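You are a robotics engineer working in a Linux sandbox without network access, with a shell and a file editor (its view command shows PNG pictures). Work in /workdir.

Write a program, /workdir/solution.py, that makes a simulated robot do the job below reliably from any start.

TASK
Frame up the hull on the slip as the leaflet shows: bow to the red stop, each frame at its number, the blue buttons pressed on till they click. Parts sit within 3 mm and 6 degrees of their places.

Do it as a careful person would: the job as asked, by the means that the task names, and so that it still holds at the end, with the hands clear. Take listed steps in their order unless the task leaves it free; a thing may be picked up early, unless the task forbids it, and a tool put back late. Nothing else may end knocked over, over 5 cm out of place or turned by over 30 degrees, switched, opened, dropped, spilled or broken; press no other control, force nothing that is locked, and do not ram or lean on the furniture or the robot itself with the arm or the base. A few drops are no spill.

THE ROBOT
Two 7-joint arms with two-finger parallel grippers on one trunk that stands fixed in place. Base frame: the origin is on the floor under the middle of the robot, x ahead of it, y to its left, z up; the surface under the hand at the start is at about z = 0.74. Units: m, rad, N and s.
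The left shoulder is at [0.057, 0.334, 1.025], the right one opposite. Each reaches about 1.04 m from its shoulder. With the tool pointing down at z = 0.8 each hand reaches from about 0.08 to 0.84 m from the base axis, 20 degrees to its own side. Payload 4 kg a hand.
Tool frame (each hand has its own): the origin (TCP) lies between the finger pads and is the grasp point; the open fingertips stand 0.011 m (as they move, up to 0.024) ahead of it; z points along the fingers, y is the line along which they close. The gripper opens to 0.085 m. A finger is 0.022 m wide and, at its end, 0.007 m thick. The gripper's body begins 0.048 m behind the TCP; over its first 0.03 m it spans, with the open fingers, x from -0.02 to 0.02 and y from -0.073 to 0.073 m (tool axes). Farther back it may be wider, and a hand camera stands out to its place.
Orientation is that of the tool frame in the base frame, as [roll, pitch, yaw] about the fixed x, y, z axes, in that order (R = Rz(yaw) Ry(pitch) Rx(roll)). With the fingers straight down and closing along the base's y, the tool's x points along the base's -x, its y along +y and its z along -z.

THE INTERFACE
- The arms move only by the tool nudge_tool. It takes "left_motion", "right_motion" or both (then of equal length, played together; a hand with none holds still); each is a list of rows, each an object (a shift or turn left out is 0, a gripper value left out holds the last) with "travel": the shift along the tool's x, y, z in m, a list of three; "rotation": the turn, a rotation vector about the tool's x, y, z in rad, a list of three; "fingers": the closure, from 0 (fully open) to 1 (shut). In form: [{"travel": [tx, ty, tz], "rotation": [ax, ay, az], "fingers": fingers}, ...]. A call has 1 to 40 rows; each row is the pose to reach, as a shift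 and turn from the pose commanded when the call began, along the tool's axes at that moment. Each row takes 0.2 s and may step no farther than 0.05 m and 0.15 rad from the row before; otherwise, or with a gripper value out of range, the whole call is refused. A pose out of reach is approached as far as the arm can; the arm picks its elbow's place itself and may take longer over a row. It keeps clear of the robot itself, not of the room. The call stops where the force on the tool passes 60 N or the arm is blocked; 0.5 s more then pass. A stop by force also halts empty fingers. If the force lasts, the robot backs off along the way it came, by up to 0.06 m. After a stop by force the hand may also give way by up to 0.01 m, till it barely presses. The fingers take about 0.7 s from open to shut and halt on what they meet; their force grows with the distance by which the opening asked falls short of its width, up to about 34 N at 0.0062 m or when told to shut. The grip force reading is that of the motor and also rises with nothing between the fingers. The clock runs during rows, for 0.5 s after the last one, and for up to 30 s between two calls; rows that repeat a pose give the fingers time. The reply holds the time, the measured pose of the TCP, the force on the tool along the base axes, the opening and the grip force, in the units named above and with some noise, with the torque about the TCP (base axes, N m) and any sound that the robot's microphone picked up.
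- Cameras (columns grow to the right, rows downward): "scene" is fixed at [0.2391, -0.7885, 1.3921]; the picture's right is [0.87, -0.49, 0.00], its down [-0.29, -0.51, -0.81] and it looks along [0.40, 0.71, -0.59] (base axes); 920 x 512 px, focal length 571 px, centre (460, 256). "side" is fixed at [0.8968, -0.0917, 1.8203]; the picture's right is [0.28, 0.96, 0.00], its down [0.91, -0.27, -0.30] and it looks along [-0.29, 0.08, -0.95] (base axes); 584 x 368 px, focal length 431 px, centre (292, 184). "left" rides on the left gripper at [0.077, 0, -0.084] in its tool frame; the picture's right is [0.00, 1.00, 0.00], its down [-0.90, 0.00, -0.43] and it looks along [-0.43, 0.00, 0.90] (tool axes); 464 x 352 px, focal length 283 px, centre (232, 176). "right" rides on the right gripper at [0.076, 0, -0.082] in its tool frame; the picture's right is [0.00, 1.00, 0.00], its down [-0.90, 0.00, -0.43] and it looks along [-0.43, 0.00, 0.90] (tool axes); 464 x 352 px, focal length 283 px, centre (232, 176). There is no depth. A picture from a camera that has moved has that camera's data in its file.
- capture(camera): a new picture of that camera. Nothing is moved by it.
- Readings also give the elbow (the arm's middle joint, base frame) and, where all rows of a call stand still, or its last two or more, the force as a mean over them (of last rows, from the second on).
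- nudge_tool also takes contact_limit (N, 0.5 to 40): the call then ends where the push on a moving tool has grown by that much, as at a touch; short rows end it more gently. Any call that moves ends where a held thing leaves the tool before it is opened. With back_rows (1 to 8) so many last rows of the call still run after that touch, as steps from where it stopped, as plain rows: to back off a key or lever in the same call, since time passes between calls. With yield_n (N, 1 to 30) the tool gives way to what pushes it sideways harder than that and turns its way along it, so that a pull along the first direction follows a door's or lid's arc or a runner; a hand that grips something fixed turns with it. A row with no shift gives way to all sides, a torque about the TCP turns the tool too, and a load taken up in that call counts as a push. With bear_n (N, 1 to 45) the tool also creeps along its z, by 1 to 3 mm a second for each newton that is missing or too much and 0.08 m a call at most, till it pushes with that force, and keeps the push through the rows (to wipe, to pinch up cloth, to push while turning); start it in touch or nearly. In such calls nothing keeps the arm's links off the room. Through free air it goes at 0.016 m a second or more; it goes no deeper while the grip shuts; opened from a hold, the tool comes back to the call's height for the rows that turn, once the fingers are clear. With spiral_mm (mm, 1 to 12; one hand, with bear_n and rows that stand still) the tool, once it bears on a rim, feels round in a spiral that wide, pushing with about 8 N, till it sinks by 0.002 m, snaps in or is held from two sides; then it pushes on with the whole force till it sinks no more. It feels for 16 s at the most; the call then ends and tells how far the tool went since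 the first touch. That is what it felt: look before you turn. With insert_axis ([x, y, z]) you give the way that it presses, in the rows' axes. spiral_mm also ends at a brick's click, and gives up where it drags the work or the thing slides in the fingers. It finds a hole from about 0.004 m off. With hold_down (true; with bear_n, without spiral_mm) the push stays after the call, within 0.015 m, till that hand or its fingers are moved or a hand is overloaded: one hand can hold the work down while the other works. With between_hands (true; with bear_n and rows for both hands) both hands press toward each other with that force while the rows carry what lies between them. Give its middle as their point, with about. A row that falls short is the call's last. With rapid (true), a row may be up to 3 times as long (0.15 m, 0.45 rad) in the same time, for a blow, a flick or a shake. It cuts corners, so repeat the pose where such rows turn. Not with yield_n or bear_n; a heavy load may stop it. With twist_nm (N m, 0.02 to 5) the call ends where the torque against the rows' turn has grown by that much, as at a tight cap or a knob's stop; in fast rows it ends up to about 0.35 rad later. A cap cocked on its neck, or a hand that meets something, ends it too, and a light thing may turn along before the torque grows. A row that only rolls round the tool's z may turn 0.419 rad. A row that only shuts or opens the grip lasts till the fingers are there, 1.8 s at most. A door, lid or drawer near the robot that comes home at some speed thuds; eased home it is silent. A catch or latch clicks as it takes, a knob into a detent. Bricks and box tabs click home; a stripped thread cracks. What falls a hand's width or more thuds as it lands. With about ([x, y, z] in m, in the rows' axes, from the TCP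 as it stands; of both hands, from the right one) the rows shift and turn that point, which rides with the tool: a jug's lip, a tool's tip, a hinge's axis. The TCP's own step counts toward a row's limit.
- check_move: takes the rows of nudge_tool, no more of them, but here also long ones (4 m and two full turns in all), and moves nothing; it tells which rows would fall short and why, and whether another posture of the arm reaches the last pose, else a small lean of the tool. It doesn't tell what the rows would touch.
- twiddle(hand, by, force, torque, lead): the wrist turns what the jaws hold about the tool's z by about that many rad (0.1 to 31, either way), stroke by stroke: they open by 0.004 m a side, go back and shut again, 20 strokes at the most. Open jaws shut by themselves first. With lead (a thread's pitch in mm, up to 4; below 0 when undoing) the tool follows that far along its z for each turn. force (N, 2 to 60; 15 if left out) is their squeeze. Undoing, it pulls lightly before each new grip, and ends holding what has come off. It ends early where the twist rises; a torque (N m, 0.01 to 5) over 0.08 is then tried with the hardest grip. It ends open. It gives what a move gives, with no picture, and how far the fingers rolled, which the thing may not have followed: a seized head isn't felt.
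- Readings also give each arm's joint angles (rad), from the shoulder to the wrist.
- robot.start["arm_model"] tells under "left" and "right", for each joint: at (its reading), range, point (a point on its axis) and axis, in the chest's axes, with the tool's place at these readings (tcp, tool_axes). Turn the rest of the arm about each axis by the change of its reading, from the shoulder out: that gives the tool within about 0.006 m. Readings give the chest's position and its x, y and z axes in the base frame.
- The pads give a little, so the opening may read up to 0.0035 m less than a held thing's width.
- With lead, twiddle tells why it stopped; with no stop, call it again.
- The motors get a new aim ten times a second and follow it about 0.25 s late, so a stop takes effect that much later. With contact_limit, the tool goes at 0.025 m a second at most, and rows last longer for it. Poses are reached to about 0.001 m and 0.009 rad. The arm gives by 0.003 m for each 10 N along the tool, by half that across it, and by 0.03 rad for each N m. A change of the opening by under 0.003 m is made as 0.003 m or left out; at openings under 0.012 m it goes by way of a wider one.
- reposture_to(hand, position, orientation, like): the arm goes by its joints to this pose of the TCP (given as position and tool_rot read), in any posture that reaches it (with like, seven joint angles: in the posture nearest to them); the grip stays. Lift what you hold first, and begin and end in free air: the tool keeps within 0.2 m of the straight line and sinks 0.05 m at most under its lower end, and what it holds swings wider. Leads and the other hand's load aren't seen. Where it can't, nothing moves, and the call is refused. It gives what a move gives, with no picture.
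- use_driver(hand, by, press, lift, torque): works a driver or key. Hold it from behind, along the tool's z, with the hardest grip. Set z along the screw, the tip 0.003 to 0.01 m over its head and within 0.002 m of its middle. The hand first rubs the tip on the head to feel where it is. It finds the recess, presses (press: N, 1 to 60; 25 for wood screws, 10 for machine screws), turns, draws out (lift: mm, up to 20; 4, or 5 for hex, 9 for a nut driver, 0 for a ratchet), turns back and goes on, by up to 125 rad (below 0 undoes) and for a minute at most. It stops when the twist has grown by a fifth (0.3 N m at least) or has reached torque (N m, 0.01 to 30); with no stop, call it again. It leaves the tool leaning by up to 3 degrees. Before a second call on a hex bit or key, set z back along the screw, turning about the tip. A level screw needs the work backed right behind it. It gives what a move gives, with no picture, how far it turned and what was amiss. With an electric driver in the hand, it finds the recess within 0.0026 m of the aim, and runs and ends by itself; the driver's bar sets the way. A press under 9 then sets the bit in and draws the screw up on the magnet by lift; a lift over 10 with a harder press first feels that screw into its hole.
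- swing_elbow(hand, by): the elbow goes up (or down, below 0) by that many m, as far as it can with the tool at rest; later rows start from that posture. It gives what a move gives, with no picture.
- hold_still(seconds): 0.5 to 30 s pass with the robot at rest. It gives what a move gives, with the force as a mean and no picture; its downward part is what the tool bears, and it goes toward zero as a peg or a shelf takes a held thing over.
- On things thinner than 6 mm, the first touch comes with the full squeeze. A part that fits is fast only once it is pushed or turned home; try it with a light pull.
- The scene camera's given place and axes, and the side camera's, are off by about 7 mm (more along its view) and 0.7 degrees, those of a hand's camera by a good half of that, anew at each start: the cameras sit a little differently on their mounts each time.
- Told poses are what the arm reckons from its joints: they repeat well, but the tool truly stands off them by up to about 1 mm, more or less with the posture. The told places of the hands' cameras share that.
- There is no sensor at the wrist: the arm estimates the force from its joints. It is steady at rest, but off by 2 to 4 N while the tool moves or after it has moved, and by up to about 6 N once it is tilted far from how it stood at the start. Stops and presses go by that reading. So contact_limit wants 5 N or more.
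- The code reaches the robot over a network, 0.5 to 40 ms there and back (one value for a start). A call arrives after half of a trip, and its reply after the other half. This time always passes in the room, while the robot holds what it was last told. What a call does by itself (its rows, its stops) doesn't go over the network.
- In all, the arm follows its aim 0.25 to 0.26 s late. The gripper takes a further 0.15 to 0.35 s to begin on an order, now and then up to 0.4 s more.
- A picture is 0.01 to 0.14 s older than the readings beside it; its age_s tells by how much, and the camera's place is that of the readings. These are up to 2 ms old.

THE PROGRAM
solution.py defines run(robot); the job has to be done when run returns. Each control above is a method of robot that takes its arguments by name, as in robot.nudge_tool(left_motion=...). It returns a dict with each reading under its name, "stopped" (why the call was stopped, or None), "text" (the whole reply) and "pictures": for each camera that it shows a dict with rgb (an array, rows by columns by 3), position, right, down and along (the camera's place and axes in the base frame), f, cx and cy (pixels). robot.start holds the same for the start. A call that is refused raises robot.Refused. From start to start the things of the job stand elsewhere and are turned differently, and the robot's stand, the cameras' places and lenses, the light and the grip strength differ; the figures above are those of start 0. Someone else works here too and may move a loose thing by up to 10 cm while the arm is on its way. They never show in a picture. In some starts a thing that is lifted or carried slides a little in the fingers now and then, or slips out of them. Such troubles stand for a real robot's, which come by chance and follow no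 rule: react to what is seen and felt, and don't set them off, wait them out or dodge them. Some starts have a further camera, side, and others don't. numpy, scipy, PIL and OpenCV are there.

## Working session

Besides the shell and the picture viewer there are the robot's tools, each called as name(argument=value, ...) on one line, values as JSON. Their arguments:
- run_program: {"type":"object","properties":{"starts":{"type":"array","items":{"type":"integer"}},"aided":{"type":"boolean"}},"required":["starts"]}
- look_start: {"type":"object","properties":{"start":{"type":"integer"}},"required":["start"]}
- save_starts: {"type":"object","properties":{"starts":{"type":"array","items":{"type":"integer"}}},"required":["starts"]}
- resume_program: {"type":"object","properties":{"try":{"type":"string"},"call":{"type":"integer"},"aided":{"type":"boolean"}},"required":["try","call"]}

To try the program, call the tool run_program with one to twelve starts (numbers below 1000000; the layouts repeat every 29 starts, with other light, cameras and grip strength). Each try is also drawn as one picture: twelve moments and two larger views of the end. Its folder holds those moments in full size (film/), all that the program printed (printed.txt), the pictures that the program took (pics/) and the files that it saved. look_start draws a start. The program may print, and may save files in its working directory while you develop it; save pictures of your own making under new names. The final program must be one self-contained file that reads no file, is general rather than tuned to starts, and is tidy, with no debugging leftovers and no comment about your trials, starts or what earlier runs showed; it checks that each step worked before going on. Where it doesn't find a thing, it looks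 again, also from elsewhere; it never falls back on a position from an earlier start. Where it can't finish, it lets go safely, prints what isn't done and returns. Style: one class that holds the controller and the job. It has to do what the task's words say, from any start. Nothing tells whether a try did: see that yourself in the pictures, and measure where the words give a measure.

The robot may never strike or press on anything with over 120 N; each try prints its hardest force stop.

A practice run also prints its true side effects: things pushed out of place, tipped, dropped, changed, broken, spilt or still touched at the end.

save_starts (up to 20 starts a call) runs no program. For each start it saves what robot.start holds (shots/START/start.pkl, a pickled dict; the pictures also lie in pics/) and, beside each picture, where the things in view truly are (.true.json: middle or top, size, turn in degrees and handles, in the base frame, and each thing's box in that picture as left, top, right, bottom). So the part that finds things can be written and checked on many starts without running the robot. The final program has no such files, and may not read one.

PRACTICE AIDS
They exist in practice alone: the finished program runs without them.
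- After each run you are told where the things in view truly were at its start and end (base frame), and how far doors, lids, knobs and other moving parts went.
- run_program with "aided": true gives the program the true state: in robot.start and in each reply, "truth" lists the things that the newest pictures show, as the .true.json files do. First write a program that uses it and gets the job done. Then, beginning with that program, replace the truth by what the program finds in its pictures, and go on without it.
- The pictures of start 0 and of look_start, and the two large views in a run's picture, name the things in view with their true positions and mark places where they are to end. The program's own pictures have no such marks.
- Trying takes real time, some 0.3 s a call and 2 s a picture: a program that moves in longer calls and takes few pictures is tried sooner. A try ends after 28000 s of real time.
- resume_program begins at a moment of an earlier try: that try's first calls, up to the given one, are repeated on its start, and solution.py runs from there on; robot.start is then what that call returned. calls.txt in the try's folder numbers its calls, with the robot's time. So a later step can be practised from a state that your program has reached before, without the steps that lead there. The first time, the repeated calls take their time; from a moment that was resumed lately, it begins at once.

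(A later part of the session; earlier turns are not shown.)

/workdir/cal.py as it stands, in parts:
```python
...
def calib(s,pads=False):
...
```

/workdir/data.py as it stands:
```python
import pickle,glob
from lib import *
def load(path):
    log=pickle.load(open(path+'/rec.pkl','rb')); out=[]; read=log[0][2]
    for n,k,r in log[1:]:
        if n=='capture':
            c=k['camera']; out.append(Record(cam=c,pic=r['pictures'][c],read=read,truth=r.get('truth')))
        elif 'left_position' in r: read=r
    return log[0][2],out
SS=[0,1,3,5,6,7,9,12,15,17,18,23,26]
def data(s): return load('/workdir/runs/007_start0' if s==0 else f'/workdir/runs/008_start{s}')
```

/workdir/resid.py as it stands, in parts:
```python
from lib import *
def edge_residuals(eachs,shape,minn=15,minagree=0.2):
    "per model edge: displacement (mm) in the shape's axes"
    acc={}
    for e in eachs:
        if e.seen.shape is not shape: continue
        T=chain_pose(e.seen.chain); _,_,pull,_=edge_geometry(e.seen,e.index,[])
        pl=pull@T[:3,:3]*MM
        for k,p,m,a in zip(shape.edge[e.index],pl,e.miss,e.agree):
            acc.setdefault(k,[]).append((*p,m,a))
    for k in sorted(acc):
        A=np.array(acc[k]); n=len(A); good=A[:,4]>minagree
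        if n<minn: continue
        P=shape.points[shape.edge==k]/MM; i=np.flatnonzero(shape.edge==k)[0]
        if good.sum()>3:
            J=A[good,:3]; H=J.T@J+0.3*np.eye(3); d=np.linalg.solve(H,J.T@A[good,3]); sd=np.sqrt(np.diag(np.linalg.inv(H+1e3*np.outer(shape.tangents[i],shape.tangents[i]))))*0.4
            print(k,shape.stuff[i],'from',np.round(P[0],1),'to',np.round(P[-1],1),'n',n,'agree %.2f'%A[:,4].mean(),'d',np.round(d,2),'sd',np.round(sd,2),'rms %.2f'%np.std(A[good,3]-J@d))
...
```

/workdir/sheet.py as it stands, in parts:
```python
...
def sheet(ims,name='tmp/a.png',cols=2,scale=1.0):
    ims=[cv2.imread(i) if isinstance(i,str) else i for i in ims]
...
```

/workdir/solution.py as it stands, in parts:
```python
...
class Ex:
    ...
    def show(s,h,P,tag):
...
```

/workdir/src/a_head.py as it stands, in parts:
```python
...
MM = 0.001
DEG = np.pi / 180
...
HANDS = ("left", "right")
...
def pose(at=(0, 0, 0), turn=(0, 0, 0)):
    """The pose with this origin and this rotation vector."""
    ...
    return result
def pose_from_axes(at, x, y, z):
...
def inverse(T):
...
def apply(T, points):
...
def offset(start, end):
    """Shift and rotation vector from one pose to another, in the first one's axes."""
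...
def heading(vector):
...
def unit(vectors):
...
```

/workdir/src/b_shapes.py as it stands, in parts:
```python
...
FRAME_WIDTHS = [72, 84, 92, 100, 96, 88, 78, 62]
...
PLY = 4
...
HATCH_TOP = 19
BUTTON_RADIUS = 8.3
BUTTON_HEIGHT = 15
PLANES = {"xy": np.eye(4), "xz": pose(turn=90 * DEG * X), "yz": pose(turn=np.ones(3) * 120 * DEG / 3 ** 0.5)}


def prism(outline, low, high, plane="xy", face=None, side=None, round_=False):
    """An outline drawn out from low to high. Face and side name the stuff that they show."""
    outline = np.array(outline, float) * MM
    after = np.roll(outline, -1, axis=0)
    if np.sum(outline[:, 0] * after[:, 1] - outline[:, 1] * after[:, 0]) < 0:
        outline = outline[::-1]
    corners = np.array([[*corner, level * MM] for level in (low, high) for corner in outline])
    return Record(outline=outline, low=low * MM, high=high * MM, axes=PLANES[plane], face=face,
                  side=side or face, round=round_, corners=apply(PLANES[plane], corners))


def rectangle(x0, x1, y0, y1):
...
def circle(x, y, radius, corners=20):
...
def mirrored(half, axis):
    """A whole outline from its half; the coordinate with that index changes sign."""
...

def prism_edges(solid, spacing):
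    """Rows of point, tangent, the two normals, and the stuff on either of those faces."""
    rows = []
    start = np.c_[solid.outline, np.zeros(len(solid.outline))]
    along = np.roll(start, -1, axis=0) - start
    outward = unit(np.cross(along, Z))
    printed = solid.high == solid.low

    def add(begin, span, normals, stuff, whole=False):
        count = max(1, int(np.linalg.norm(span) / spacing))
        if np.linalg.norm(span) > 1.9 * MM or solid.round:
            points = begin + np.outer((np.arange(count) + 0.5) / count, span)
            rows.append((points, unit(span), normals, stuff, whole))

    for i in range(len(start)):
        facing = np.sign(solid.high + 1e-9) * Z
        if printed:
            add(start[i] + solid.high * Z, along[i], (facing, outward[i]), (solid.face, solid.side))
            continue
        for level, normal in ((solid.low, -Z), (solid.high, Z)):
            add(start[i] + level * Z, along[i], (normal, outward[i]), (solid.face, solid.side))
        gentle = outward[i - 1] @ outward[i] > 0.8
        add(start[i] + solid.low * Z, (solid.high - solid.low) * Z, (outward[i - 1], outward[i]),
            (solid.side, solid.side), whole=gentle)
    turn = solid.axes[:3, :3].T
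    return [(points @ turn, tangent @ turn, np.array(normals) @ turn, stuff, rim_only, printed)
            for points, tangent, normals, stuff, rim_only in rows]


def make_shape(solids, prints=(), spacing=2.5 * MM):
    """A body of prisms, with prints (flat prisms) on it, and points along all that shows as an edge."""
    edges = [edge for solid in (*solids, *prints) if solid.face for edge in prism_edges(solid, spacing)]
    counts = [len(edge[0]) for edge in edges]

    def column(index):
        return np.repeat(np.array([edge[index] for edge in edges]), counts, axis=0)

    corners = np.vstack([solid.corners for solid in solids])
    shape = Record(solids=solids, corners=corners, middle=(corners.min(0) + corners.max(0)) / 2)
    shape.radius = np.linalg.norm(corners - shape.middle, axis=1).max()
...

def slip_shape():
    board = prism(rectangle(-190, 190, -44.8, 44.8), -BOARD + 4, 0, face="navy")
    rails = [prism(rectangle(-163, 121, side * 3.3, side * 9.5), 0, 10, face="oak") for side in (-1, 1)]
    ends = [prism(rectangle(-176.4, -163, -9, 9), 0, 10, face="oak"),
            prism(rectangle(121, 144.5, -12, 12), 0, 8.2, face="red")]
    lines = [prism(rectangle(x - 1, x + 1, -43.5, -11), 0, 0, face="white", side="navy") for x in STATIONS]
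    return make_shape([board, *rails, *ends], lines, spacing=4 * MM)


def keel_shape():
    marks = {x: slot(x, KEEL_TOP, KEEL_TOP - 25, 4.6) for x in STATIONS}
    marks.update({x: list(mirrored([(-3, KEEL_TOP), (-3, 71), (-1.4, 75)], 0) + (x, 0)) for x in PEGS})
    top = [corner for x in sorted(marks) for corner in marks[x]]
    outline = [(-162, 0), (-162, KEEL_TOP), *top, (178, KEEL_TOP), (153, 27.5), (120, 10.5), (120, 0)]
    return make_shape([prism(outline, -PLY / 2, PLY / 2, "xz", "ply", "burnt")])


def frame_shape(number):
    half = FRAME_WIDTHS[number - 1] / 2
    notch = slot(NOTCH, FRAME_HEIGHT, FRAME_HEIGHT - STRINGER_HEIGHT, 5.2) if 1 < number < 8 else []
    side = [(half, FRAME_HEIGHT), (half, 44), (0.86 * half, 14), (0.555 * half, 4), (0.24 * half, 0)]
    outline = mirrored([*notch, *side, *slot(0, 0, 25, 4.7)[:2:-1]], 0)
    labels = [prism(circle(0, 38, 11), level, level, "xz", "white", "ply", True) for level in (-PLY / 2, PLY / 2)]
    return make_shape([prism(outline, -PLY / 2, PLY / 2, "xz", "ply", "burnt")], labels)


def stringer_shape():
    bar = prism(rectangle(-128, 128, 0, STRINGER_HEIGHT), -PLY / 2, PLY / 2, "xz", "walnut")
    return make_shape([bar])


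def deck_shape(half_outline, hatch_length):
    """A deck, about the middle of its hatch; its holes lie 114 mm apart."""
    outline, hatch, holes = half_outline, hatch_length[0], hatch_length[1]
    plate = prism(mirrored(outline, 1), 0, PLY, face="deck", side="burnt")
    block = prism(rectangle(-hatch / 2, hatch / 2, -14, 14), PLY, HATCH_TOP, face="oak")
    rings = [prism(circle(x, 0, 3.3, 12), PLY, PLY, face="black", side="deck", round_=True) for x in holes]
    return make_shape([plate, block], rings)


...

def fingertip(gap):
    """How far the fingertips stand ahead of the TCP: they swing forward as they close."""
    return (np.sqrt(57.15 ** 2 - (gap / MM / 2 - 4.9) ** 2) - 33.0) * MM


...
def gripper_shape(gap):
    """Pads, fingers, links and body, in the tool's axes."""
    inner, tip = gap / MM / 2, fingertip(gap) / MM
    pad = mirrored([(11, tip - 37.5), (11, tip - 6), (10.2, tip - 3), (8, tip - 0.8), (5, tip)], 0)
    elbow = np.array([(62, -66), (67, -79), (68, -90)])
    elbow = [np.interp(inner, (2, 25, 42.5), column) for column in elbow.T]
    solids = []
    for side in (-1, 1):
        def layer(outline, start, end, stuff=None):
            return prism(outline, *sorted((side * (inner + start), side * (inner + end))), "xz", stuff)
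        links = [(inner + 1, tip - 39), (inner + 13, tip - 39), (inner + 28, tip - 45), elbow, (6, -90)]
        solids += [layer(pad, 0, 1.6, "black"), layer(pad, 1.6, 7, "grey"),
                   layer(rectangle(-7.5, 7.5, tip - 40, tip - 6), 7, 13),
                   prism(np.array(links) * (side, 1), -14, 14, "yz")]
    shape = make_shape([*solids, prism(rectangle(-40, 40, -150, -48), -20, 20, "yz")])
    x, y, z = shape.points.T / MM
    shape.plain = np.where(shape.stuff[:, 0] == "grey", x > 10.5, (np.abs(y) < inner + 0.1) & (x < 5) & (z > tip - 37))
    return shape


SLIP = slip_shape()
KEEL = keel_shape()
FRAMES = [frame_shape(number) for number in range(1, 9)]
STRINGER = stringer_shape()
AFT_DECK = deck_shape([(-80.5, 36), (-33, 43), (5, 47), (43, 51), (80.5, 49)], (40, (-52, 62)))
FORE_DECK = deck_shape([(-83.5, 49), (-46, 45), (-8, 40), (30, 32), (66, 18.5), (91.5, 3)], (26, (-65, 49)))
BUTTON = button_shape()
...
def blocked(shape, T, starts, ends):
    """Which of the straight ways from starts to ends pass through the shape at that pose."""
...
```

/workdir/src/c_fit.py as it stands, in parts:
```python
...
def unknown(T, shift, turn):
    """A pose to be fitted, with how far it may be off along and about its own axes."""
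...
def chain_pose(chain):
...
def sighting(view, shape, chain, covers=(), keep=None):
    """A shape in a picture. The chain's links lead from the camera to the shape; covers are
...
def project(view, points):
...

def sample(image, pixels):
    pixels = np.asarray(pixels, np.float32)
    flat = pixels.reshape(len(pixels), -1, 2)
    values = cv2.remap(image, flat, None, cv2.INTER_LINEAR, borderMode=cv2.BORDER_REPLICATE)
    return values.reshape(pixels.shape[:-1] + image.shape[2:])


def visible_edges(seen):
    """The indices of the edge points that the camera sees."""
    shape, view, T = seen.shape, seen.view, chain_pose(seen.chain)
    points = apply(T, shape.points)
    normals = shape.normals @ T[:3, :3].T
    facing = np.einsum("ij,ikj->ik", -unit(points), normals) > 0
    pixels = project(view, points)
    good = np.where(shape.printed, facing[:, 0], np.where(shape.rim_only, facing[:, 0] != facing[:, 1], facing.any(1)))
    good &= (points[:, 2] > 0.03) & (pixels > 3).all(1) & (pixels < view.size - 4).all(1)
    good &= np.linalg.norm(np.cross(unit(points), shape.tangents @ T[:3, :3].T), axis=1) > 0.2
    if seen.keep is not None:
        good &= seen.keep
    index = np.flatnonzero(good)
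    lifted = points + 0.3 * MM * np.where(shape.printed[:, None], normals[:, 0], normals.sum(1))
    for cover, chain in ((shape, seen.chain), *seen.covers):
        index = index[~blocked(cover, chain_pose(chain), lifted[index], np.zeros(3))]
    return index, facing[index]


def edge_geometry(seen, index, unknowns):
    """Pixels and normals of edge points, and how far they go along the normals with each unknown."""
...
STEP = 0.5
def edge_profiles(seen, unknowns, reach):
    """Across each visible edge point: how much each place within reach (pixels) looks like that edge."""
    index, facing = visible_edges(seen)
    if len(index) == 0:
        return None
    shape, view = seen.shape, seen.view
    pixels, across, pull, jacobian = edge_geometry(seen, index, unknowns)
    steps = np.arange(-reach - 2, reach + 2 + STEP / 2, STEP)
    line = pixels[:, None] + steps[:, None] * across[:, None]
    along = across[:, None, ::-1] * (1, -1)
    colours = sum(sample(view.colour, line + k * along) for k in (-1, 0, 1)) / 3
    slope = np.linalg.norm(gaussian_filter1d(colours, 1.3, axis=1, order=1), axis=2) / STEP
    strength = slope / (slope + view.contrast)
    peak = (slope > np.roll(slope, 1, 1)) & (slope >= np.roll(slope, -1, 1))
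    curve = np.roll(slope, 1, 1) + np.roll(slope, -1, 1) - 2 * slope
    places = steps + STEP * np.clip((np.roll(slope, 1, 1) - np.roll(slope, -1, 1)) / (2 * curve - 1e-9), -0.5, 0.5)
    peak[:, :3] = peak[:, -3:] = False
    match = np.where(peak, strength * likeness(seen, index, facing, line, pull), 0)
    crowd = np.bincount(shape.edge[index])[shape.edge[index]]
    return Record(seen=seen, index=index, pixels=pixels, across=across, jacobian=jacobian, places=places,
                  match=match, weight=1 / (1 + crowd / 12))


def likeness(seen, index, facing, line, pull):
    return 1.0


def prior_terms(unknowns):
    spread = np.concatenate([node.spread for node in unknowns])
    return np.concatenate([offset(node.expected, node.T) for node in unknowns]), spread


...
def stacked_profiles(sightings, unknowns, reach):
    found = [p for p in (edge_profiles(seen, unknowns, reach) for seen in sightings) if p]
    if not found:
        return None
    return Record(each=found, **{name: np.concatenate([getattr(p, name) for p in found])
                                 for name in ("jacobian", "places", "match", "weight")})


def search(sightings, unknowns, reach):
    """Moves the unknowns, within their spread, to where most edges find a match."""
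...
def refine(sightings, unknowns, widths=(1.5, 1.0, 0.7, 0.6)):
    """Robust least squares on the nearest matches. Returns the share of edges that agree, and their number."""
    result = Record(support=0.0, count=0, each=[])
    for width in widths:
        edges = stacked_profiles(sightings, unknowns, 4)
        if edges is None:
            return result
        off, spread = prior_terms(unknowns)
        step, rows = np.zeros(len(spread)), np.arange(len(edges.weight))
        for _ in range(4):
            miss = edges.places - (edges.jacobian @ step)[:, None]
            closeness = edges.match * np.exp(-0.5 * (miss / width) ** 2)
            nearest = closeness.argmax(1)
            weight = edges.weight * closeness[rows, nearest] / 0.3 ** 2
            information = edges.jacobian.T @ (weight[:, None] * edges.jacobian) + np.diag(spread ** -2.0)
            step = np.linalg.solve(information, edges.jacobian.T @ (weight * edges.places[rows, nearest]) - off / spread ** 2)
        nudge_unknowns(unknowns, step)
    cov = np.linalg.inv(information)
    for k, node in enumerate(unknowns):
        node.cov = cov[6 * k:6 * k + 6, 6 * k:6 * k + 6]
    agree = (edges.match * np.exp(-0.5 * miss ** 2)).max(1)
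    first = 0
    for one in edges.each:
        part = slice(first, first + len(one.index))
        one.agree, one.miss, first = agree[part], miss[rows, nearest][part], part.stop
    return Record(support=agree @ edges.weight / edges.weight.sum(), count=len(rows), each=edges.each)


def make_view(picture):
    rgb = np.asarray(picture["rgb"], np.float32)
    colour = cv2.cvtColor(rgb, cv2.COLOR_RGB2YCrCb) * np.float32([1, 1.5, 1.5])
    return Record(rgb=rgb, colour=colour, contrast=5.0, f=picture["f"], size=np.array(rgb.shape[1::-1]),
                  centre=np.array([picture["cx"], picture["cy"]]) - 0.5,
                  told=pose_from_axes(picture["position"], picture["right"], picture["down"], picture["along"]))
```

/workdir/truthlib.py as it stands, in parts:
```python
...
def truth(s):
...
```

```bash
cd /workdir && python - <<'E'
s=open('src/b_shapes.py').read()
s=s.replace('''PLANES = {''','''WOOD, BLUE, RED, ANY = range(4)
COLOURS = {"ply": WOOD, "oak": WOOD, "blue": BLUE, "red": RED}
SHADES = {"white": 1, "black": -1}
PLANES = {''')
s=s.replace('''def prism(outline, low, high, plane="xy", face=None, side=None, round_=False):
    """An outline drawn out from low to high. Face and side name the stuff that they show."""''','''def prism(outline, low, high, plane="xy", stuff=None, round_=False):
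    """An outline drawn out from low to high. One of no height is a print; one of no stuff shows no edges."""''')
s=s.replace('''axes=PLANES[plane], face=face,
                  side=side or face, round=round_, corners''','''axes=PLANES[plane], stuff=stuff,
                  round=round_, corners''')
a=s.index('def prism_edges'); b=s.index('def slip_shape')
s=s[:a]+'''def prism_edges(solid, spacing):
    """For each edge: points on it, its tangent, the normals of its two faces, and whether it shows only as a rim."""
    start = np.c_[solid.outline, np.zeros(len(solid.outline))]
    along = np.roll(start, -1, axis=0) - start
    outward = unit(np.cross(along, Z))
    edges = []
    for i in range(len(start)):
        if solid.high == solid.low:
            edges.append((start[i] + solid.high * Z, along[i], (np.sign(solid.high + 1e-9) * Z, outward[i]), False))
            continue
        edges += [(start[i] + solid.low * Z, along[i], (-Z, outward[i]), False),
                  (start[i] + solid.high * Z, along[i], (Z, outward[i]), False),
                  (start[i] + solid.low * Z, (solid.high - solid.low) * Z, (outward[i - 1], outward[i]),
                   outward[i - 1] @ outward[i] > 0.8)]
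    turn = solid.axes[:3, :3].T
    for begin, span, normals, rim_only in edges:
        count = max(1, int(np.linalg.norm(span) / spacing))
        if np.linalg.norm(span) > 1.9 * MM or solid.round:
            points = begin + np.outer((np.arange(count) + 0.5) / count, span)
            yield points @ turn, unit(span) @ turn, np.array(normals) @ turn, rim_only


def make_shape(solids, prints=(), spacing=2.5 * MM, twins=()):
    """A body of prisms with prints on it, and points along all that shows as an edge.
    Twins are the turns about its middle that leave it as it was."""
    edges = [(*edge, solid.stuff, COLOURS.get(solid.stuff, ANY), SHADES[solid.stuff] if solid.high == solid.low else 0)
             for solid in (*solids, *prints) if solid.stuff for edge in prism_edges(solid, spacing)]
    counts = [len(edge[0]) for edge in edges]
    corners = np.vstack([solid.corners for solid in solids])
    shape = Record(solids=solids, corners=corners, middle=(corners.min(0) + corners.max(0)) / 2,
                   points=np.vstack([edge[0] for edge in edges]), edge=np.repeat(np.arange(len(edges)), counts))
    shape.radius = np.linalg.norm(corners - shape.middle, axis=1).max()
    shape.twins = [pose(shape.middle, turn) @ pose(-shape.middle) for turn in (0 * Z, *twins)]
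    shape.tangents, shape.normals, shape.rim_only, shape.stuff, shape.colour, shape.shade = (
        np.repeat(np.array([edge[column] for edge in edges]), counts, axis=0) for column in range(1, 7))
    return shape


'''+s[b:]
s=s.replace('face="navy"','stuff="navy"').replace('face="oak"','stuff="oak"').replace('face="red"','stuff="red"').replace('face="white", side="navy"','stuff="white"')
s=s.replace('"xz", "ply", "burnt")])','"xz", "ply")])').replace('"xz", "white", "ply", True)','"xz", "white", True)').replace('"xz", "ply", "burnt")], labels)','"xz", "ply")], labels, twins=[np.pi * Z])')
s=s.replace('''"xz", "walnut")
    return make_shape([bar])''','''"xz", "oak")
    return make_shape([bar], twins=np.pi * np.eye(3))''')
a=s.index('def deck_shape'); b=s.index('def fingertip')
s=s[:a]+'''def deck_shape(half_outline, hatch, holes):
    """A deck, about the middle of its hatch."""
    plate = prism(mirrored(half_outline, 1), 0, PLY, stuff="ply")
    block = prism(rectangle(-hatch / 2, hatch / 2, -14, 14), PLY, HATCH_TOP, stuff="oak")
    return make_shape([plate, block], [prism(circle(x, 0, 3.3, 12), PLY, PLY, stuff="black", round_=True) for x in holes])


def button_shape():
    return make_shape([prism(circle(0, 0, BUTTON_RADIUS, 24), 0, BUTTON_HEIGHT, stuff="blue", round_=True)])


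'''+s[b:]
s=s.replace('shape.stuff[:, 0] == "grey"','shape.stuff == "grey"')
s=s.replace("(40, (-52, 62)))","40, (-52, 62))").replace("(26, (-65, 49)))","26, (-65, 49))")
open('src/b_shapes.py','w').write(s)

s=open('src/c_fit.py').read()
s=s.replace('good = np.where(shape.printed, facing','printed = shape.shade != 0\n    good = np.where(printed, facing').replace('np.where(shape.printed[:, None]','np.where(printed[:, None]')
s=s.replace("    return index, facing[index]\n","    return index\n").replace("index, facing = visible_edges(seen)","index = visible_edges(seen)")
s=s.replace('''    slope = np.linalg.norm(gaussian_filter1d(colours, 1.3, axis=1, order=1), axis=2) / STEP
''','''    change = gaussian_filter1d(colours, 1.3, axis=1, order=1) / STEP
    slope = np.linalg.norm(change, axis=2)
''')
s=s.replace('''    match = np.where(peak, strength * likeness(seen, index, facing, line, pull), 0)
''','''    normals = shape.normals[index] @ chain_pose(seen.chain)[:3, :3].T
    shade = shape.shade[index, None]
    inward = -np.sign((pull * np.where(shade, normals[:, 1], normals.sum(1))).sum(1))[:, None]
    within = sample(view.stuff, line + 1.3 * (inward * across)[:, None])[np.arange(len(index)), :, shape.colour[index]]
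    match = np.where(peak & (shade * inward * change[..., 0] >= 0), strength * (0.15 + 0.85 * within), 0)
''')
a=s.index('def likeness'); b=s.index('def prior_terms')
s=s[:a]+s[b:]
a=s.index('def make_view')
s=s[:a]+'''def ramp(values, low, high):
    return np.clip((values - low) / (high - low), 0, 1)


def make_view(picture):
    """A picture, with how much each pixel looks like wood, blue or red plastic, and the green mat."""
    rgb = np.asarray(picture["rgb"], np.float32)
    logs = np.log(cv2.GaussianBlur(rgb, (0, 0), 0.5) + 8)
    red, blue = logs[..., 0] - logs[..., 1], logs[..., 2] - logs[..., 1]
    wood = ramp(red - blue + 0.15 * ramp(rgb[..., 0], 225, 250), 0.0, 0.2) * ramp(red, -0.25, -0.1)
    stuff = [wood, ramp(blue - red, 0.18, 0.32) * ramp(blue, 0.05, 0.15), ramp(red + blue, 0.1, 0.3), np.ones_like(red)]
    return Record(rgb=rgb, colour=cv2.cvtColor(rgb, cv2.COLOR_RGB2YCrCb) * np.float32([1, 1.5, 1.5]),
                  stuff=np.dstack(stuff), mat=ramp(-red, 0.1, 0.2) * ramp(-blue, 0.03, 0.1), contrast=5.0,
                  f=picture["f"], size=np.array(rgb.shape[1::-1]), centre=np.array([picture["cx"], picture["cy"]]) - 0.5,
                  told=pose_from_axes(picture["position"], picture["right"], picture["down"], picture["along"]))
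'''
open('src/c_fit.py','w').write(s)
E
cat > src/d_find.py <<'E'

# ---------------------------------------------------------------- finding shapes in pictures

CELL = 2 * MM
SECTORS = 16


def edge_pixels(view):
    """The picture's edge pixels, with their normals and strengths."""
    smooth = cv2.GaussianBlur(view.colour, (0, 0), 0.7)
    dx, dy = (cv2.Sobel(smooth, cv2.CV_32F, *order) for order in ((1, 0), (0, 1)))
    rows, columns = np.nonzero(cv2.Canny(dx.astype(np.int16), dy.astype(np.int16), 16, 32, L2gradient=True))
    xx, xy, yy = (cv2.GaussianBlur((a * b).sum(2), (0, 0), 1.0)[rows, columns] for a, b in ((dx, dx), (dx, dy), (dy, dy)))
    angle = np.arctan2(2 * xy, xx - yy) / 2
    slope = np.sqrt((dx ** 2 + dy ** 2).sum(2))[rows, columns] / 8
    return np.c_[columns, rows].astype(float), np.c_[np.cos(angle), np.sin(angle)], slope / (slope + view.contrast)


def on_level(view, pixels, level):
    """Where the rays of these pixels meet the level plane at that height."""
    camera = inverse(chain_pose(view.chain))
    rays = np.c_[(pixels - view.centre) / view.f, np.ones(len(pixels))] @ camera[:3, :3].T
    return camera[:2, 3] + rays[:, :2] * (level - camera[2, 3]) / np.minimum(rays[:, 2:], -1e-6)


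def unexplained(view, known):
    """The edge pixels that are neither on the hand nor an edge of a known thing, both ways round."""
    explained = view.hidden.copy()
    for seen in known(view):
        index = visible_edges(seen)
        pixels, across, _, _ = edge_geometry(seen, index, [])
        along = across[:, ::-1] * (2, -2)
        cv2.polylines(explained, np.rint(np.stack([pixels - along, pixels + along], 1)).astype(np.int32), False, 1, 2)
    pixels, normals, strength = edge_pixels(view)
    free = explained[pixels[:, 1].astype(int), pixels[:, 0].astype(int)] == 0
    return np.tile(pixels[free], (2, 1)), np.vstack([normals[free], -normals[free]]), np.tile(strength[free], 2)


def edge_maps(views, edges, colour, level, corner, size):
    """Over a grid at that level, for each outward direction: the views' mean evidence of a rim of that colour."""
    total, count = np.zeros((SECTORS, *size), np.float32), np.zeros(size, np.float32)
    cells = np.stack([*np.indices(size), np.zeros(size)], -1) * CELL + (*corner, level)
    for view, (pixels, normals, strength) in zip(views, edges):
        inner, outer = (sample(view.stuff, pixels + side * normals)[:, colour] for side in (-1.5, 1.5))
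        value = strength * inner * (1 - 0.35 * outer * (colour != ANY))
        place = on_level(view, pixels, level)
        along = on_level(view, pixels + normals[:, ::-1] * (1, -1), level) - place
        sector = (heading(along.T) - np.pi / 2) * SECTORS / (2 * np.pi)
        cell = np.rint((place - corner) / CELL).astype(int)
        good = (value > 0.1) & (cell >= 0).all(1) & (cell < size).all(1)
        maps = np.zeros_like(total)
        for nearest in (np.floor(sector[good]), np.ceil(sector[good])):
            np.maximum.at(maps, (nearest.astype(int) % SECTORS, *cell[good].T), value[good])
        total += [np.maximum(layer, 0.75 * cv2.dilate(layer, None)) for layer in maps]
        seen_at = project(view, apply(chain_pose(view.chain), cells)).astype(np.float32)
        count += cv2.remap(1 - view.hidden, seen_at, None, cv2.INTER_NEAREST)
    return (250 * total / np.maximum(count, np.maximum(total.max(0), 1))).astype(np.uint16)


def rim_points(shape, rest):
    """Points on the level edges of a shape resting so: place, outward heading and colour."""
    points, normals = apply(rest, shape.points), shape.normals @ rest[:3, :3].T
    level = np.abs(shape.tangents @ rest[2, :3]) < 0.1
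    outward = normals.sum(1)
    upper = (outward[:, 2] > 0.3) & ~blocked(shape, rest, points + 0.3 * MM * outward, Z)
    lower = points[:, 2] < points[:, 2].min() + 0.5 * MM
    good = level & (shape.shade == 0) & (upper | lower & (points[:, 2].max() > points[:, 2].min() + 10 * MM))
    heights = np.round(points[:, 2] / MM)
    good &= [np.sum(good & (heights == height)) > 0.12 * good.sum() for height in heights]
    index = np.flatnonzero(good)
    index = index[np.linspace(0, len(index) - 1, min(len(index), 64)).astype(int)]
    return points[index, :2], heights[index] * MM, heading(outward[index].T), shape.colour[index]


def propose(views, edges, shape, rest, low, high, count):
    """The likeliest poses of a shape that rests so, shifted and turned about the vertical, with its origin in a box."""
    places, heights, headings, colours = rim_points(shape, rest)
    reach = np.linalg.norm(places, axis=1).max()
    margin = int(reach / CELL) + 2
    size = np.ceil((high - low) / CELL).astype(int)
    maps = {key: edge_maps(views, edges, *key, low - margin * CELL, size + 2 * margin) for key in set(zip(colours, heights))}
    best, best_yaw = np.zeros(size, np.uint16), np.zeros(size)
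    half_turn = any(np.allclose((rest @ twin @ inverse(rest))[2, :3], Z) for twin in shape.twins[1:])
    for yaw in np.arange(0, np.pi if half_turn else 2 * np.pi, min(1.5 * CELL / reach, 0.15)):
        cells = np.rint(places @ pose(turn=yaw * Z)[:2, :2].T / CELL).astype(int) + margin
        sectors = np.rint((headings + yaw) * SECTORS / (2 * np.pi)).astype(int) % SECTORS
        score = np.zeros(size, np.uint16)
        for (i, j), sector, key in zip(cells, sectors, zip(colours, heights)):
            score += maps[key][sector, i:i + size[0], j:j + size[1]]
        best_yaw[score > best] = yaw
        np.maximum(best, score, out=best)
    found = []
    while len(found) < count and best.max() > 0.2 * 250 * len(places):
        cell = np.array(np.unravel_index(best.argmax(), size))
        found.append(pose((*(low + cell * CELL), 0), best_yaw[tuple(cell)] * Z) @ rest)
        spot = cv2.boxPoints((cell[::-1].tolist(), (10, max(reach / CELL, 10)), -best_yaw[tuple(cell)] / DEG))
        cv2.fillConvexPoly(best, np.rint(spot).astype(np.int32), 0)
    return found


def hand_mask(view, covers):
    """1 where the camera's own hand hides the scene."""
    mask = np.zeros(view.size[::-1], np.uint8)
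    for shape, chain in covers:
        for solid in shape.solids[:-1]:
            corners = apply(chain_pose(chain), solid.corners)
            pixels = project(view, corners[corners[:, 2] > 0.015])
            cv2.fillConvexPoly(mask, cv2.convexHull(np.rint(pixels).astype(np.int32)), 1)
    return cv2.dilate(mask, None, iterations=2)
E
cat > t6.py <<'E'
from cal import *
def views_of(c):
    out=[]
    for o in c.v:
        if o.cam in HANDS:
            v=o.view; m=c.mounts[o.cam]; v.chain=[inverse(m.T),inverse(o.tool)]; v.covers=[(gripper_shape(o.gap),[inverse(m.T)])]; v.hidden=hand_mask(v,v.covers); out.append(v)
    return out
if __name__=='__main__':
  for s in SS:
    c=calib(s,True); pickle.dump(c,open(f'tmp/cal{s}.pkl','wb'))
    V=views_of(c); V=[V[i] for i in (0,1,5,6)]
    t=time.time(); E=[unexplained(v,lambda v:[sighting(v,SLIP,v.chain+[c.slip],v.covers)]) for v in V]; t1=time.time()-t
    low,high=np.array([0.2,-0.55]),np.array([0.8,0.6]); out=[]
    for name,shape,z,n in (('keel',KEEL,0.748,4),('hull frame',FRAMES[1],0.748,14),('stringer',STRINGER,0.748,8),('aft deck',AFT_DECK,0.756,4),('fore deck',FORE_DECK,0.756,4)):
        t=time.time(); P=propose(V,E,shape,pose([0,0,z]),low,high,n); r=[]
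        for tr in c.st['truth']:
            if tr['name']==name:
                d=[np.linalg.norm(apply(p,shape.middle)[:2]-tr['centre'][:2])*1e3 for p in P] or [999]; k=int(np.argmin(d)); r.append(f'{k}:{d[k]:.0f}')
        out.append(f"{name} {' '.join(r)} ({time.time()-t:.1f}s)")
    print(s,round(c.r.support,2),f'{t1:.1f}',' | '.join(out))
E
python t6.py
```

```text
0 0.79 0.1 keel 0:4 (0.6s) | hull frame 7:281 12:249 7:197 12:334 12:207 7:239 12:291 7:324 (0.2s) | stringer 1:2 0:1 (0.3s) | aft deck 0:2 (0.5s) | fore deck 0:5 (0.4s)Traceback (most recent call last):
  File "/workdir/t6.py", line 15, in <module>
    t=time.time(); P=propose(V,E,shape,pose([0,0,z]),low,high,n); r=[]
                     ~~~~~~~^^^^^^^^^^^^^^^^^^^^^^^^^^^^^^^^^^^^
  File "/workdir/src/d_find.py", line 81, in propose
    maps = {key: edge_maps(views, edges, *key, low - margin * CELL, size + 2 * margin) for key in set(zip(colours, heights))}
                 ~~~~~~~~~^^^^^^^^^^^^^^^^^^^^^^^^^^^^^^^^^^^^^^^^^^^^^^^^^^^^^^^^^^^^
  File "/workdir/src/d_find.py", line 44, in edge_maps
    inner, outer = (sample(view.stuff, pixels + side * normals)[:, colour] for side in (-1.5, 1.5))
    ^^^^^^^^^^^^
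  File "/workdir/src/d_find.py", line 44, in <genexpr>
    inner, outer = (sample(view.stuff, pixels + side * normals)[:, colour] for side in (-1.5, 1.5))
                    ~~~~~~^^^^^^^^^^^^^^^^^^^^^^^^^^^^^^^^^^^^^
  File "/workdir/src/c_fit.py", line 41, in sample
    values = cv2.remap(image, flat, None, cv2.INTER_LINEAR, borderMode=cv2.BORDER_REPLICATE)
cv2.error: OpenCV(4.12.0) /io/opencv/modules/imgproc/src/imgwarp.cpp:1713: error: (-215:Assertion failed) dst.cols < SHRT_MAX && dst.rows < SHRT_MAX && src.cols < SHRT_MAX && src.rows < SHRT_MAX in function 'remap'
```

```bash
cd /workdir && python - <<'E'
s=open('src/c_fit.py').read()
a=s.index('def sample'); b=s.index('def visible_edges')
s=s[:a]+'''def sample(image, pixels):
    flat = np.asarray(pixels, np.float32).reshape(-1, 2)
    block = np.resize(flat, (len(flat) // 256 + 1, 256, 2))
    values = cv2.remap(image, block, None, cv2.INTER_LINEAR, borderMode=cv2.BORDER_REPLICATE)
    return values.reshape(-1, *image.shape[2:])[:len(flat)].reshape(pixels.shape[:-1] + image.shape[2:])


'''+s[b:]
open('src/c_fit.py','w').write(s)
E
cat > t7.py <<'E'
from t6 import *
def tr_pose(t,shape):
    return pose(t['centre'],[0,0,t['yaw']*DEG])@(pose(turn=[0,0,np.pi/2]) if shape in FRAMES else np.eye(4))@pose(-shape.middle)
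def fit(V,shape,T,known,shift=(4,4,1.5),turn=(0.02,0.02,0.04),reach=8):
    u=unknown(T,np.array(shift)*MM,turn)
    S=[sighting(v,shape,v.chain+[u],v.covers+[(k,v.chain+[P]) for k,P in known]) for v in V]
    if reach: search(S,[u],reach)
    r=refine(S,[u]); r.T=u.T; return r
if __name__=='__main__':
  for s in map(int,sys.argv[1:]):
    c=pickle.load(open(f'tmp/cal{s}.pkl','rb')) if s!=3 and 0 else calib(s,True)
    V=views_of(c); V=[V[i] for i in (0,1,5,6)]
    known=[(SLIP,c.slip.T)]
    low,high=np.array([0.2,-0.55]),np.array([0.8,0.6]); print('start',s)
    for name,shape,z,n,k in (('keel',KEEL,0.748,4,1),('aft deck',AFT_DECK,0.756,3,1),('fore deck',FORE_DECK,0.756,3,1),('stringer',STRINGER,0.748,6,2),('hull frame',FRAMES[1],0.748,14,8)):
        t=time.time(); E=[unexplained(v,lambda v:[sighting(v,k,v.chain+[P],v.covers) for k,P in known]) for v in V]
        P=propose(V,E,shape,pose([0,0,z]),low,high,n); t1=time.time()-t
        R=[fit(V,shape,p,known,**(dict(shift=(4,4,5),turn=(0.1,0.1,0.04),reach=12) if 'deck' in name else {})) for p in P]; o=[]
        for r in R:
            d=min([np.linalg.norm(apply(r.T,shape.middle)-tr['centre'])*1e3 for tr in c.st['truth'] if tr['name']==name] or [999])
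            o.append(f'{r.support:.2f}/{r.count}:{d:.0f}')
        known+=[(shape,r.T) for r in sorted(R,key=lambda r:-r.support)[:k]]
        print('  ',name,' '.join(o),f'({t1:.1f} {time.time()-t:.1f}s)')
E
python t7.py 0 1 3 7 9 23
```

```text
start 0
   keel 0.67/1512:1 0.55/1430:76 0.48/1454:104 0.44/509:443 (0.7 1.1s)
   aft deck 0.86/602:2 0.31/576:59 0.27/566:45 (0.5 0.7s)
   fore deck 0.81/601:1 0.26/665:67 0.28/749:463 (0.5 0.7s)
   stringer 0.72/904:1 0.74/756:1 0.53/899:66 0.58/704:56 0.56/863:67 0.52/746:64 (0.5 0.9s)
   hull frame 0.60/369:1 0.55/386:1 0.41/203:702 0.37/216:697 0.61/388:1 0.36/217:696 0.60/374:1 0.56/407:1 0.39/202:702 0.37/216:698 0.40/206:696 0.38/198:696 0.44/346:1 0.63/385:1 (0.3 0.9s)
start 1
   keel 0.58/1519:6 0.49/1451:95 0.52/1435:92 0.23/1249:143 (0.7 1.0s)
   aft deck 0.76/563:2 0.32/754:127 0.26/617:46 (0.5 0.7s)
   fore deck 0.78/672:2 0.29/768:384 0.30/679:66 (0.4 0.6s)
   stringer 0.66/699:15 0.66/907:0 0.57/709:48 0.56/901:54 0.53/697:68 0.57/878:66 (0.4 0.8s)
   hull frame 0.61/376:1 0.66/389:1 0.66/369:1 0.62/406:1 0.65/374:1 0.68/382:1 0.36/204:707 0.36/204:707 0.36/206:704 0.34/209:709 0.35/205:703 0.35/216:706 0.35/216:705 0.19/323:522 (0.3 0.8s)
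start 3
   keel 0.64/1488:2 0.52/1090:83 0.46/1428:105 0.41/574:436 (0.6 0.9s)
   aft deck 0.80/541:2 0.24/589:46 0.26/573:46 (0.5 0.7s)
   fore deck 0.76/517:1 0.26/524:700 0.30/656:684 (0.5 0.6s)
   stringer 0.66/904:0 0.72/530:1 0.55/861:71 0.55/889:66 0.54/320:474 0.48/614:71 (0.5 0.9s)
   hull frame 0.39/205:696 0.36/216:697 0.37/216:695 0.38/204:697 0.36/205:695 0.37/205:695 0.38/206:695 0.58/388:1 0.58/373:2 0.53/382:1 0.57/369:1 0.52/407:1 0.37/205:695 0.60/382:3 (0.3 0.9s)
start 7
   keel 0.64/1513:8 0.56/1153:92 0.53/1308:94 0.40/1407:112 (0.7 1.1s)
   aft deck 0.83/576:2 0.52/429:192 0.37/553:2 (0.5 0.7s)
   fore deck 0.76/509:1 0.39/504:69 0.36/410:328 (0.5 0.6s)
   stringer 0.72/752:1 0.72/720:0 0.51/783:73 0.49/759:74 0.69/722:69 0.60/675:67 (0.4 0.9s)
   hull frame 0.60/369:0 0.67/358:1 0.61/407:0 0.66/391:1 0.63/373:0 0.38/210:700 0.41/209:698 0.43/206:696 0.41/204:698 0.67/387:1 0.42/195:699 0.48/356:1 0.38/202:697 0.35/471:227 (0.4 1.0s)
start 9
   keel 0.53/1465:15 0.48/1514:51 0.47/1409:114 0.40/522:439 (0.7 1.0s)
   aft deck 0.79/543:1 0.34/754:127 0.33/686:144 (0.5 0.7s)
   fore deck 0.83/676:1 0.28/666:65 0.30/644:65 (0.4 0.6s)
   stringer 0.69/895:2 0.55/320:476 0.55/864:62 0.54/889:64 0.43/904:255 0.37/842:274 (0.4 0.9s)
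   hull frame 0.51/401:1 0.56/388:1 0.52/407:1 0.35/205:697 0.53/369:1 0.35/205:697 0.37/205:698 0.56/371:2 0.36/204:698 0.34/217:698 0.36/206:697 0.34/216:701 0.57/388:1 0.45/344:1 (0.3 0.9s)
start 23
   keel 0.52/1471:11 0.48/1468:72 0.46/1389:114 0.28/1134:149 (0.7 1.0s)
   aft deck 0.78/564:2 0.27/537:46 0.33/456:693 (0.5 0.7s)
   fore deck 0.71/667:1 0.35/477:68 0.71/667:1 (0.5 0.6s)
   stringer 0.69/886:2 0.63/659:1 0.55/887:61 0.56/853:70 0.55/311:412 0.51/583:72 (0.4 0.9s)
   hull frame 0.51/366:1 0.56/391:1 0.37/206:698 0.58/373:1 0.54/407:1 0.35/216:697 0.37/206:696 0.56/369:0 0.37/205:696 0.38/198:698 0.33/214:699 0.45/350:1 0.61/387:1 0.35/360:15 (0.3 0.9s)
```

```bash
cd /workdir && cat > t8.py <<'E'
from t6 import *
ims=[]
for s,i in ((23,1),(9,1),(1,2),(17,5)):
    st,v=data(s); w=make_view(v[i].pic)
    ims+=[w.rgb[::-1,::-1,::-1].astype('u1'),(np.dstack([w.stuff[...,1],w.mat*0.6,w.stuff[...,0]])[::-1,::-1]*255).astype('u1')]
sheet(ims,cols=4)
E
python t8.py
```

```text
(no output)
```

View /workdir/tmp/a.png

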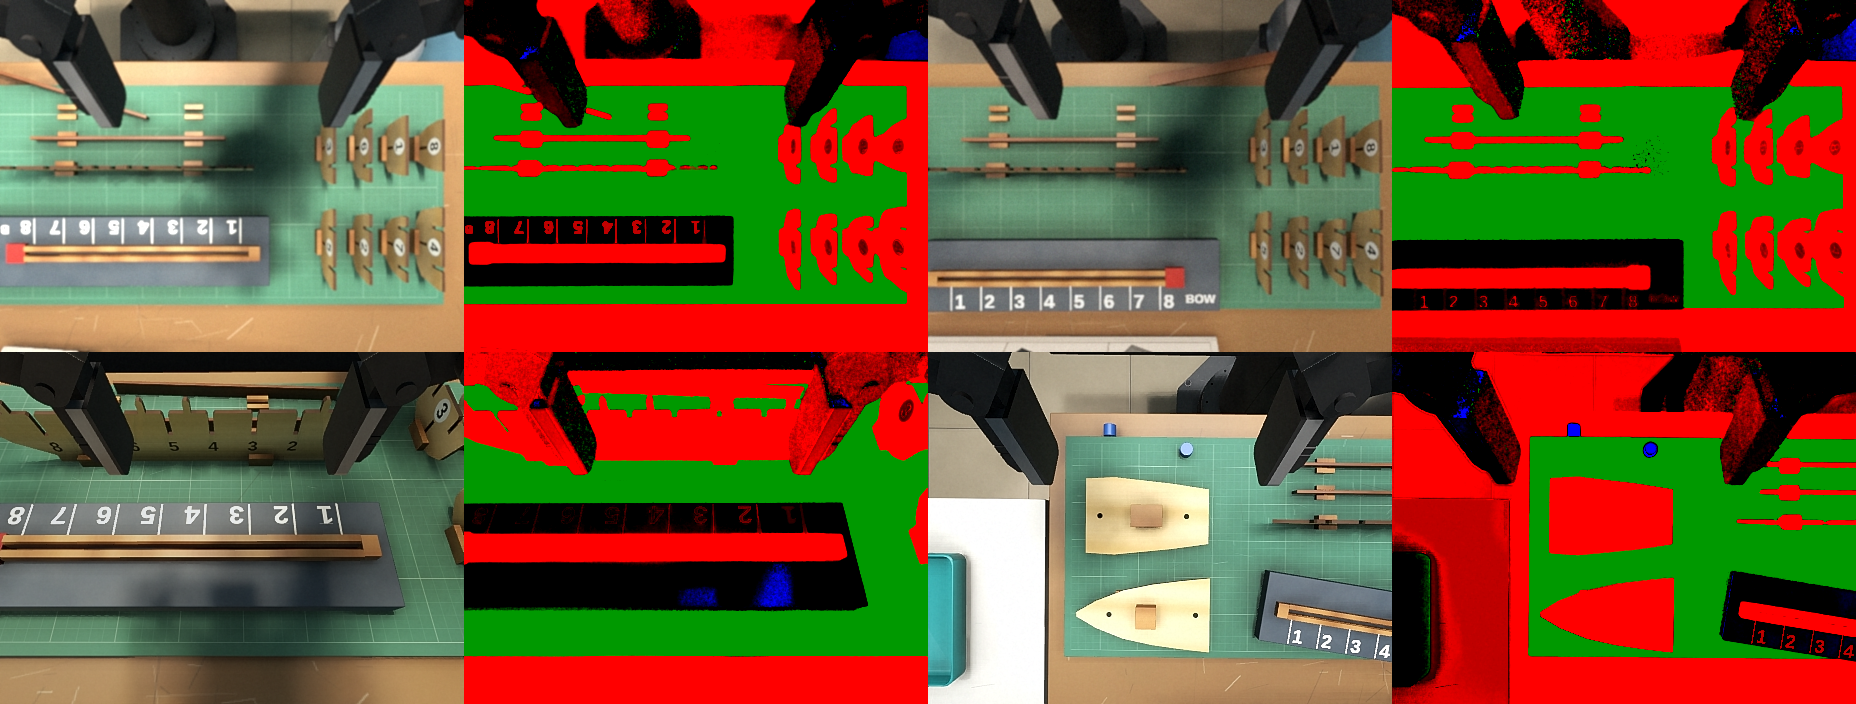

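```bash
cd /workdir && python - <<'E'
s=open('src/c_fit.py').read()
s=s.replace("ramp(red - blue + 0.15 * ramp(rgb[..., 0], 225, 250), 0.0, 0.2)","ramp(red - blue + 0.1 * ramp(rgb[..., 0], 235, 255), 0.08, 0.22)")
s=s.replace("strength * (0.15 + 0.85 * within)","strength * (0.1 + 0.9 * within)")
s=s.replace("match=match, weight=1 / (1 + crowd / 12))","match=match, filled=within[:, len(steps) // 2], weight=1 / (1 + crowd / 12))")
s=s.replace('("jacobian", "places", "match", "weight")','("jacobian", "places", "match", "filled", "weight")')
s=s.replace("agree = (edges.match * np.exp(-0.5 * miss ** 2)).max(1)","agree = (edges.match * np.exp(-0.5 * miss ** 2)).max(1) - 0.5 * (1 - edges.filled)")
open('src/c_fit.py','w').write(s)
E
cat > t9.py <<'E'
from t7 import *
from resid import *
EE=[]
for s in SS:
    c=calib(s,True); V=views_of(c); TT=truth(s)
    kn=[(SLIP,c.slip.T)]; fr=[t for t in c.st['truth'] if t['name']=='hull frame']
    for t in c.st['truth']:
        sh={'keel':KEEL,'stringer':STRINGER,'aft deck':AFT_DECK,'fore deck':FORE_DECK}.get(t['name'])
        if t['name']=='hull frame': sh=FRAMES[int(np.argmin([abs(w-max(t['size'][:2])*1e3) for w in FRAME_WIDTHS]))]
        if sh is not None and t['tilt']<2: 
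            T=pose(t['centre'],[0,0,t['yaw']*DEG+(np.pi/2 if t['name']=='hull frame' else 0)])@pose(-sh.middle); kn.append((sh,T))
    o=[]
    for sh,T in kn[1:]:
        r=fit(V,sh,T,[k for k in kn if k[1] is not T],shift=(1,1,0.3),turn=(0.003,0.003,0.01),reach=0); EE+=r.each; o.append(f'{r.support:.2f}')
        if s==0: print(np.round(offset(T,r.T)*1e3,1))
    print(s,*o)
for n,sh in (('keel',KEEL),('f4',FRAMES[3]),('f8',FRAMES[7]),('str',STRINGER),('aft',AFT_DECK),('fore',FORE_DECK)):
    print(n); edge_residuals(EE,sh,{'keel':900,'f4':60,'f8':60}.get(n,250))
E
python t9.py | cut -c1-150 | sed 's/  */ /g; s/ sd \[.*\] rms/ rms/'
```

```text
Traceback (most recent call last):
  File "/workdir/t9.py", line 5, in <module>
    c=calib(s,True); V=views_of(c); TT=truth(s)
                                       ^^^^^
NameError: name 'truth' is not defined
```

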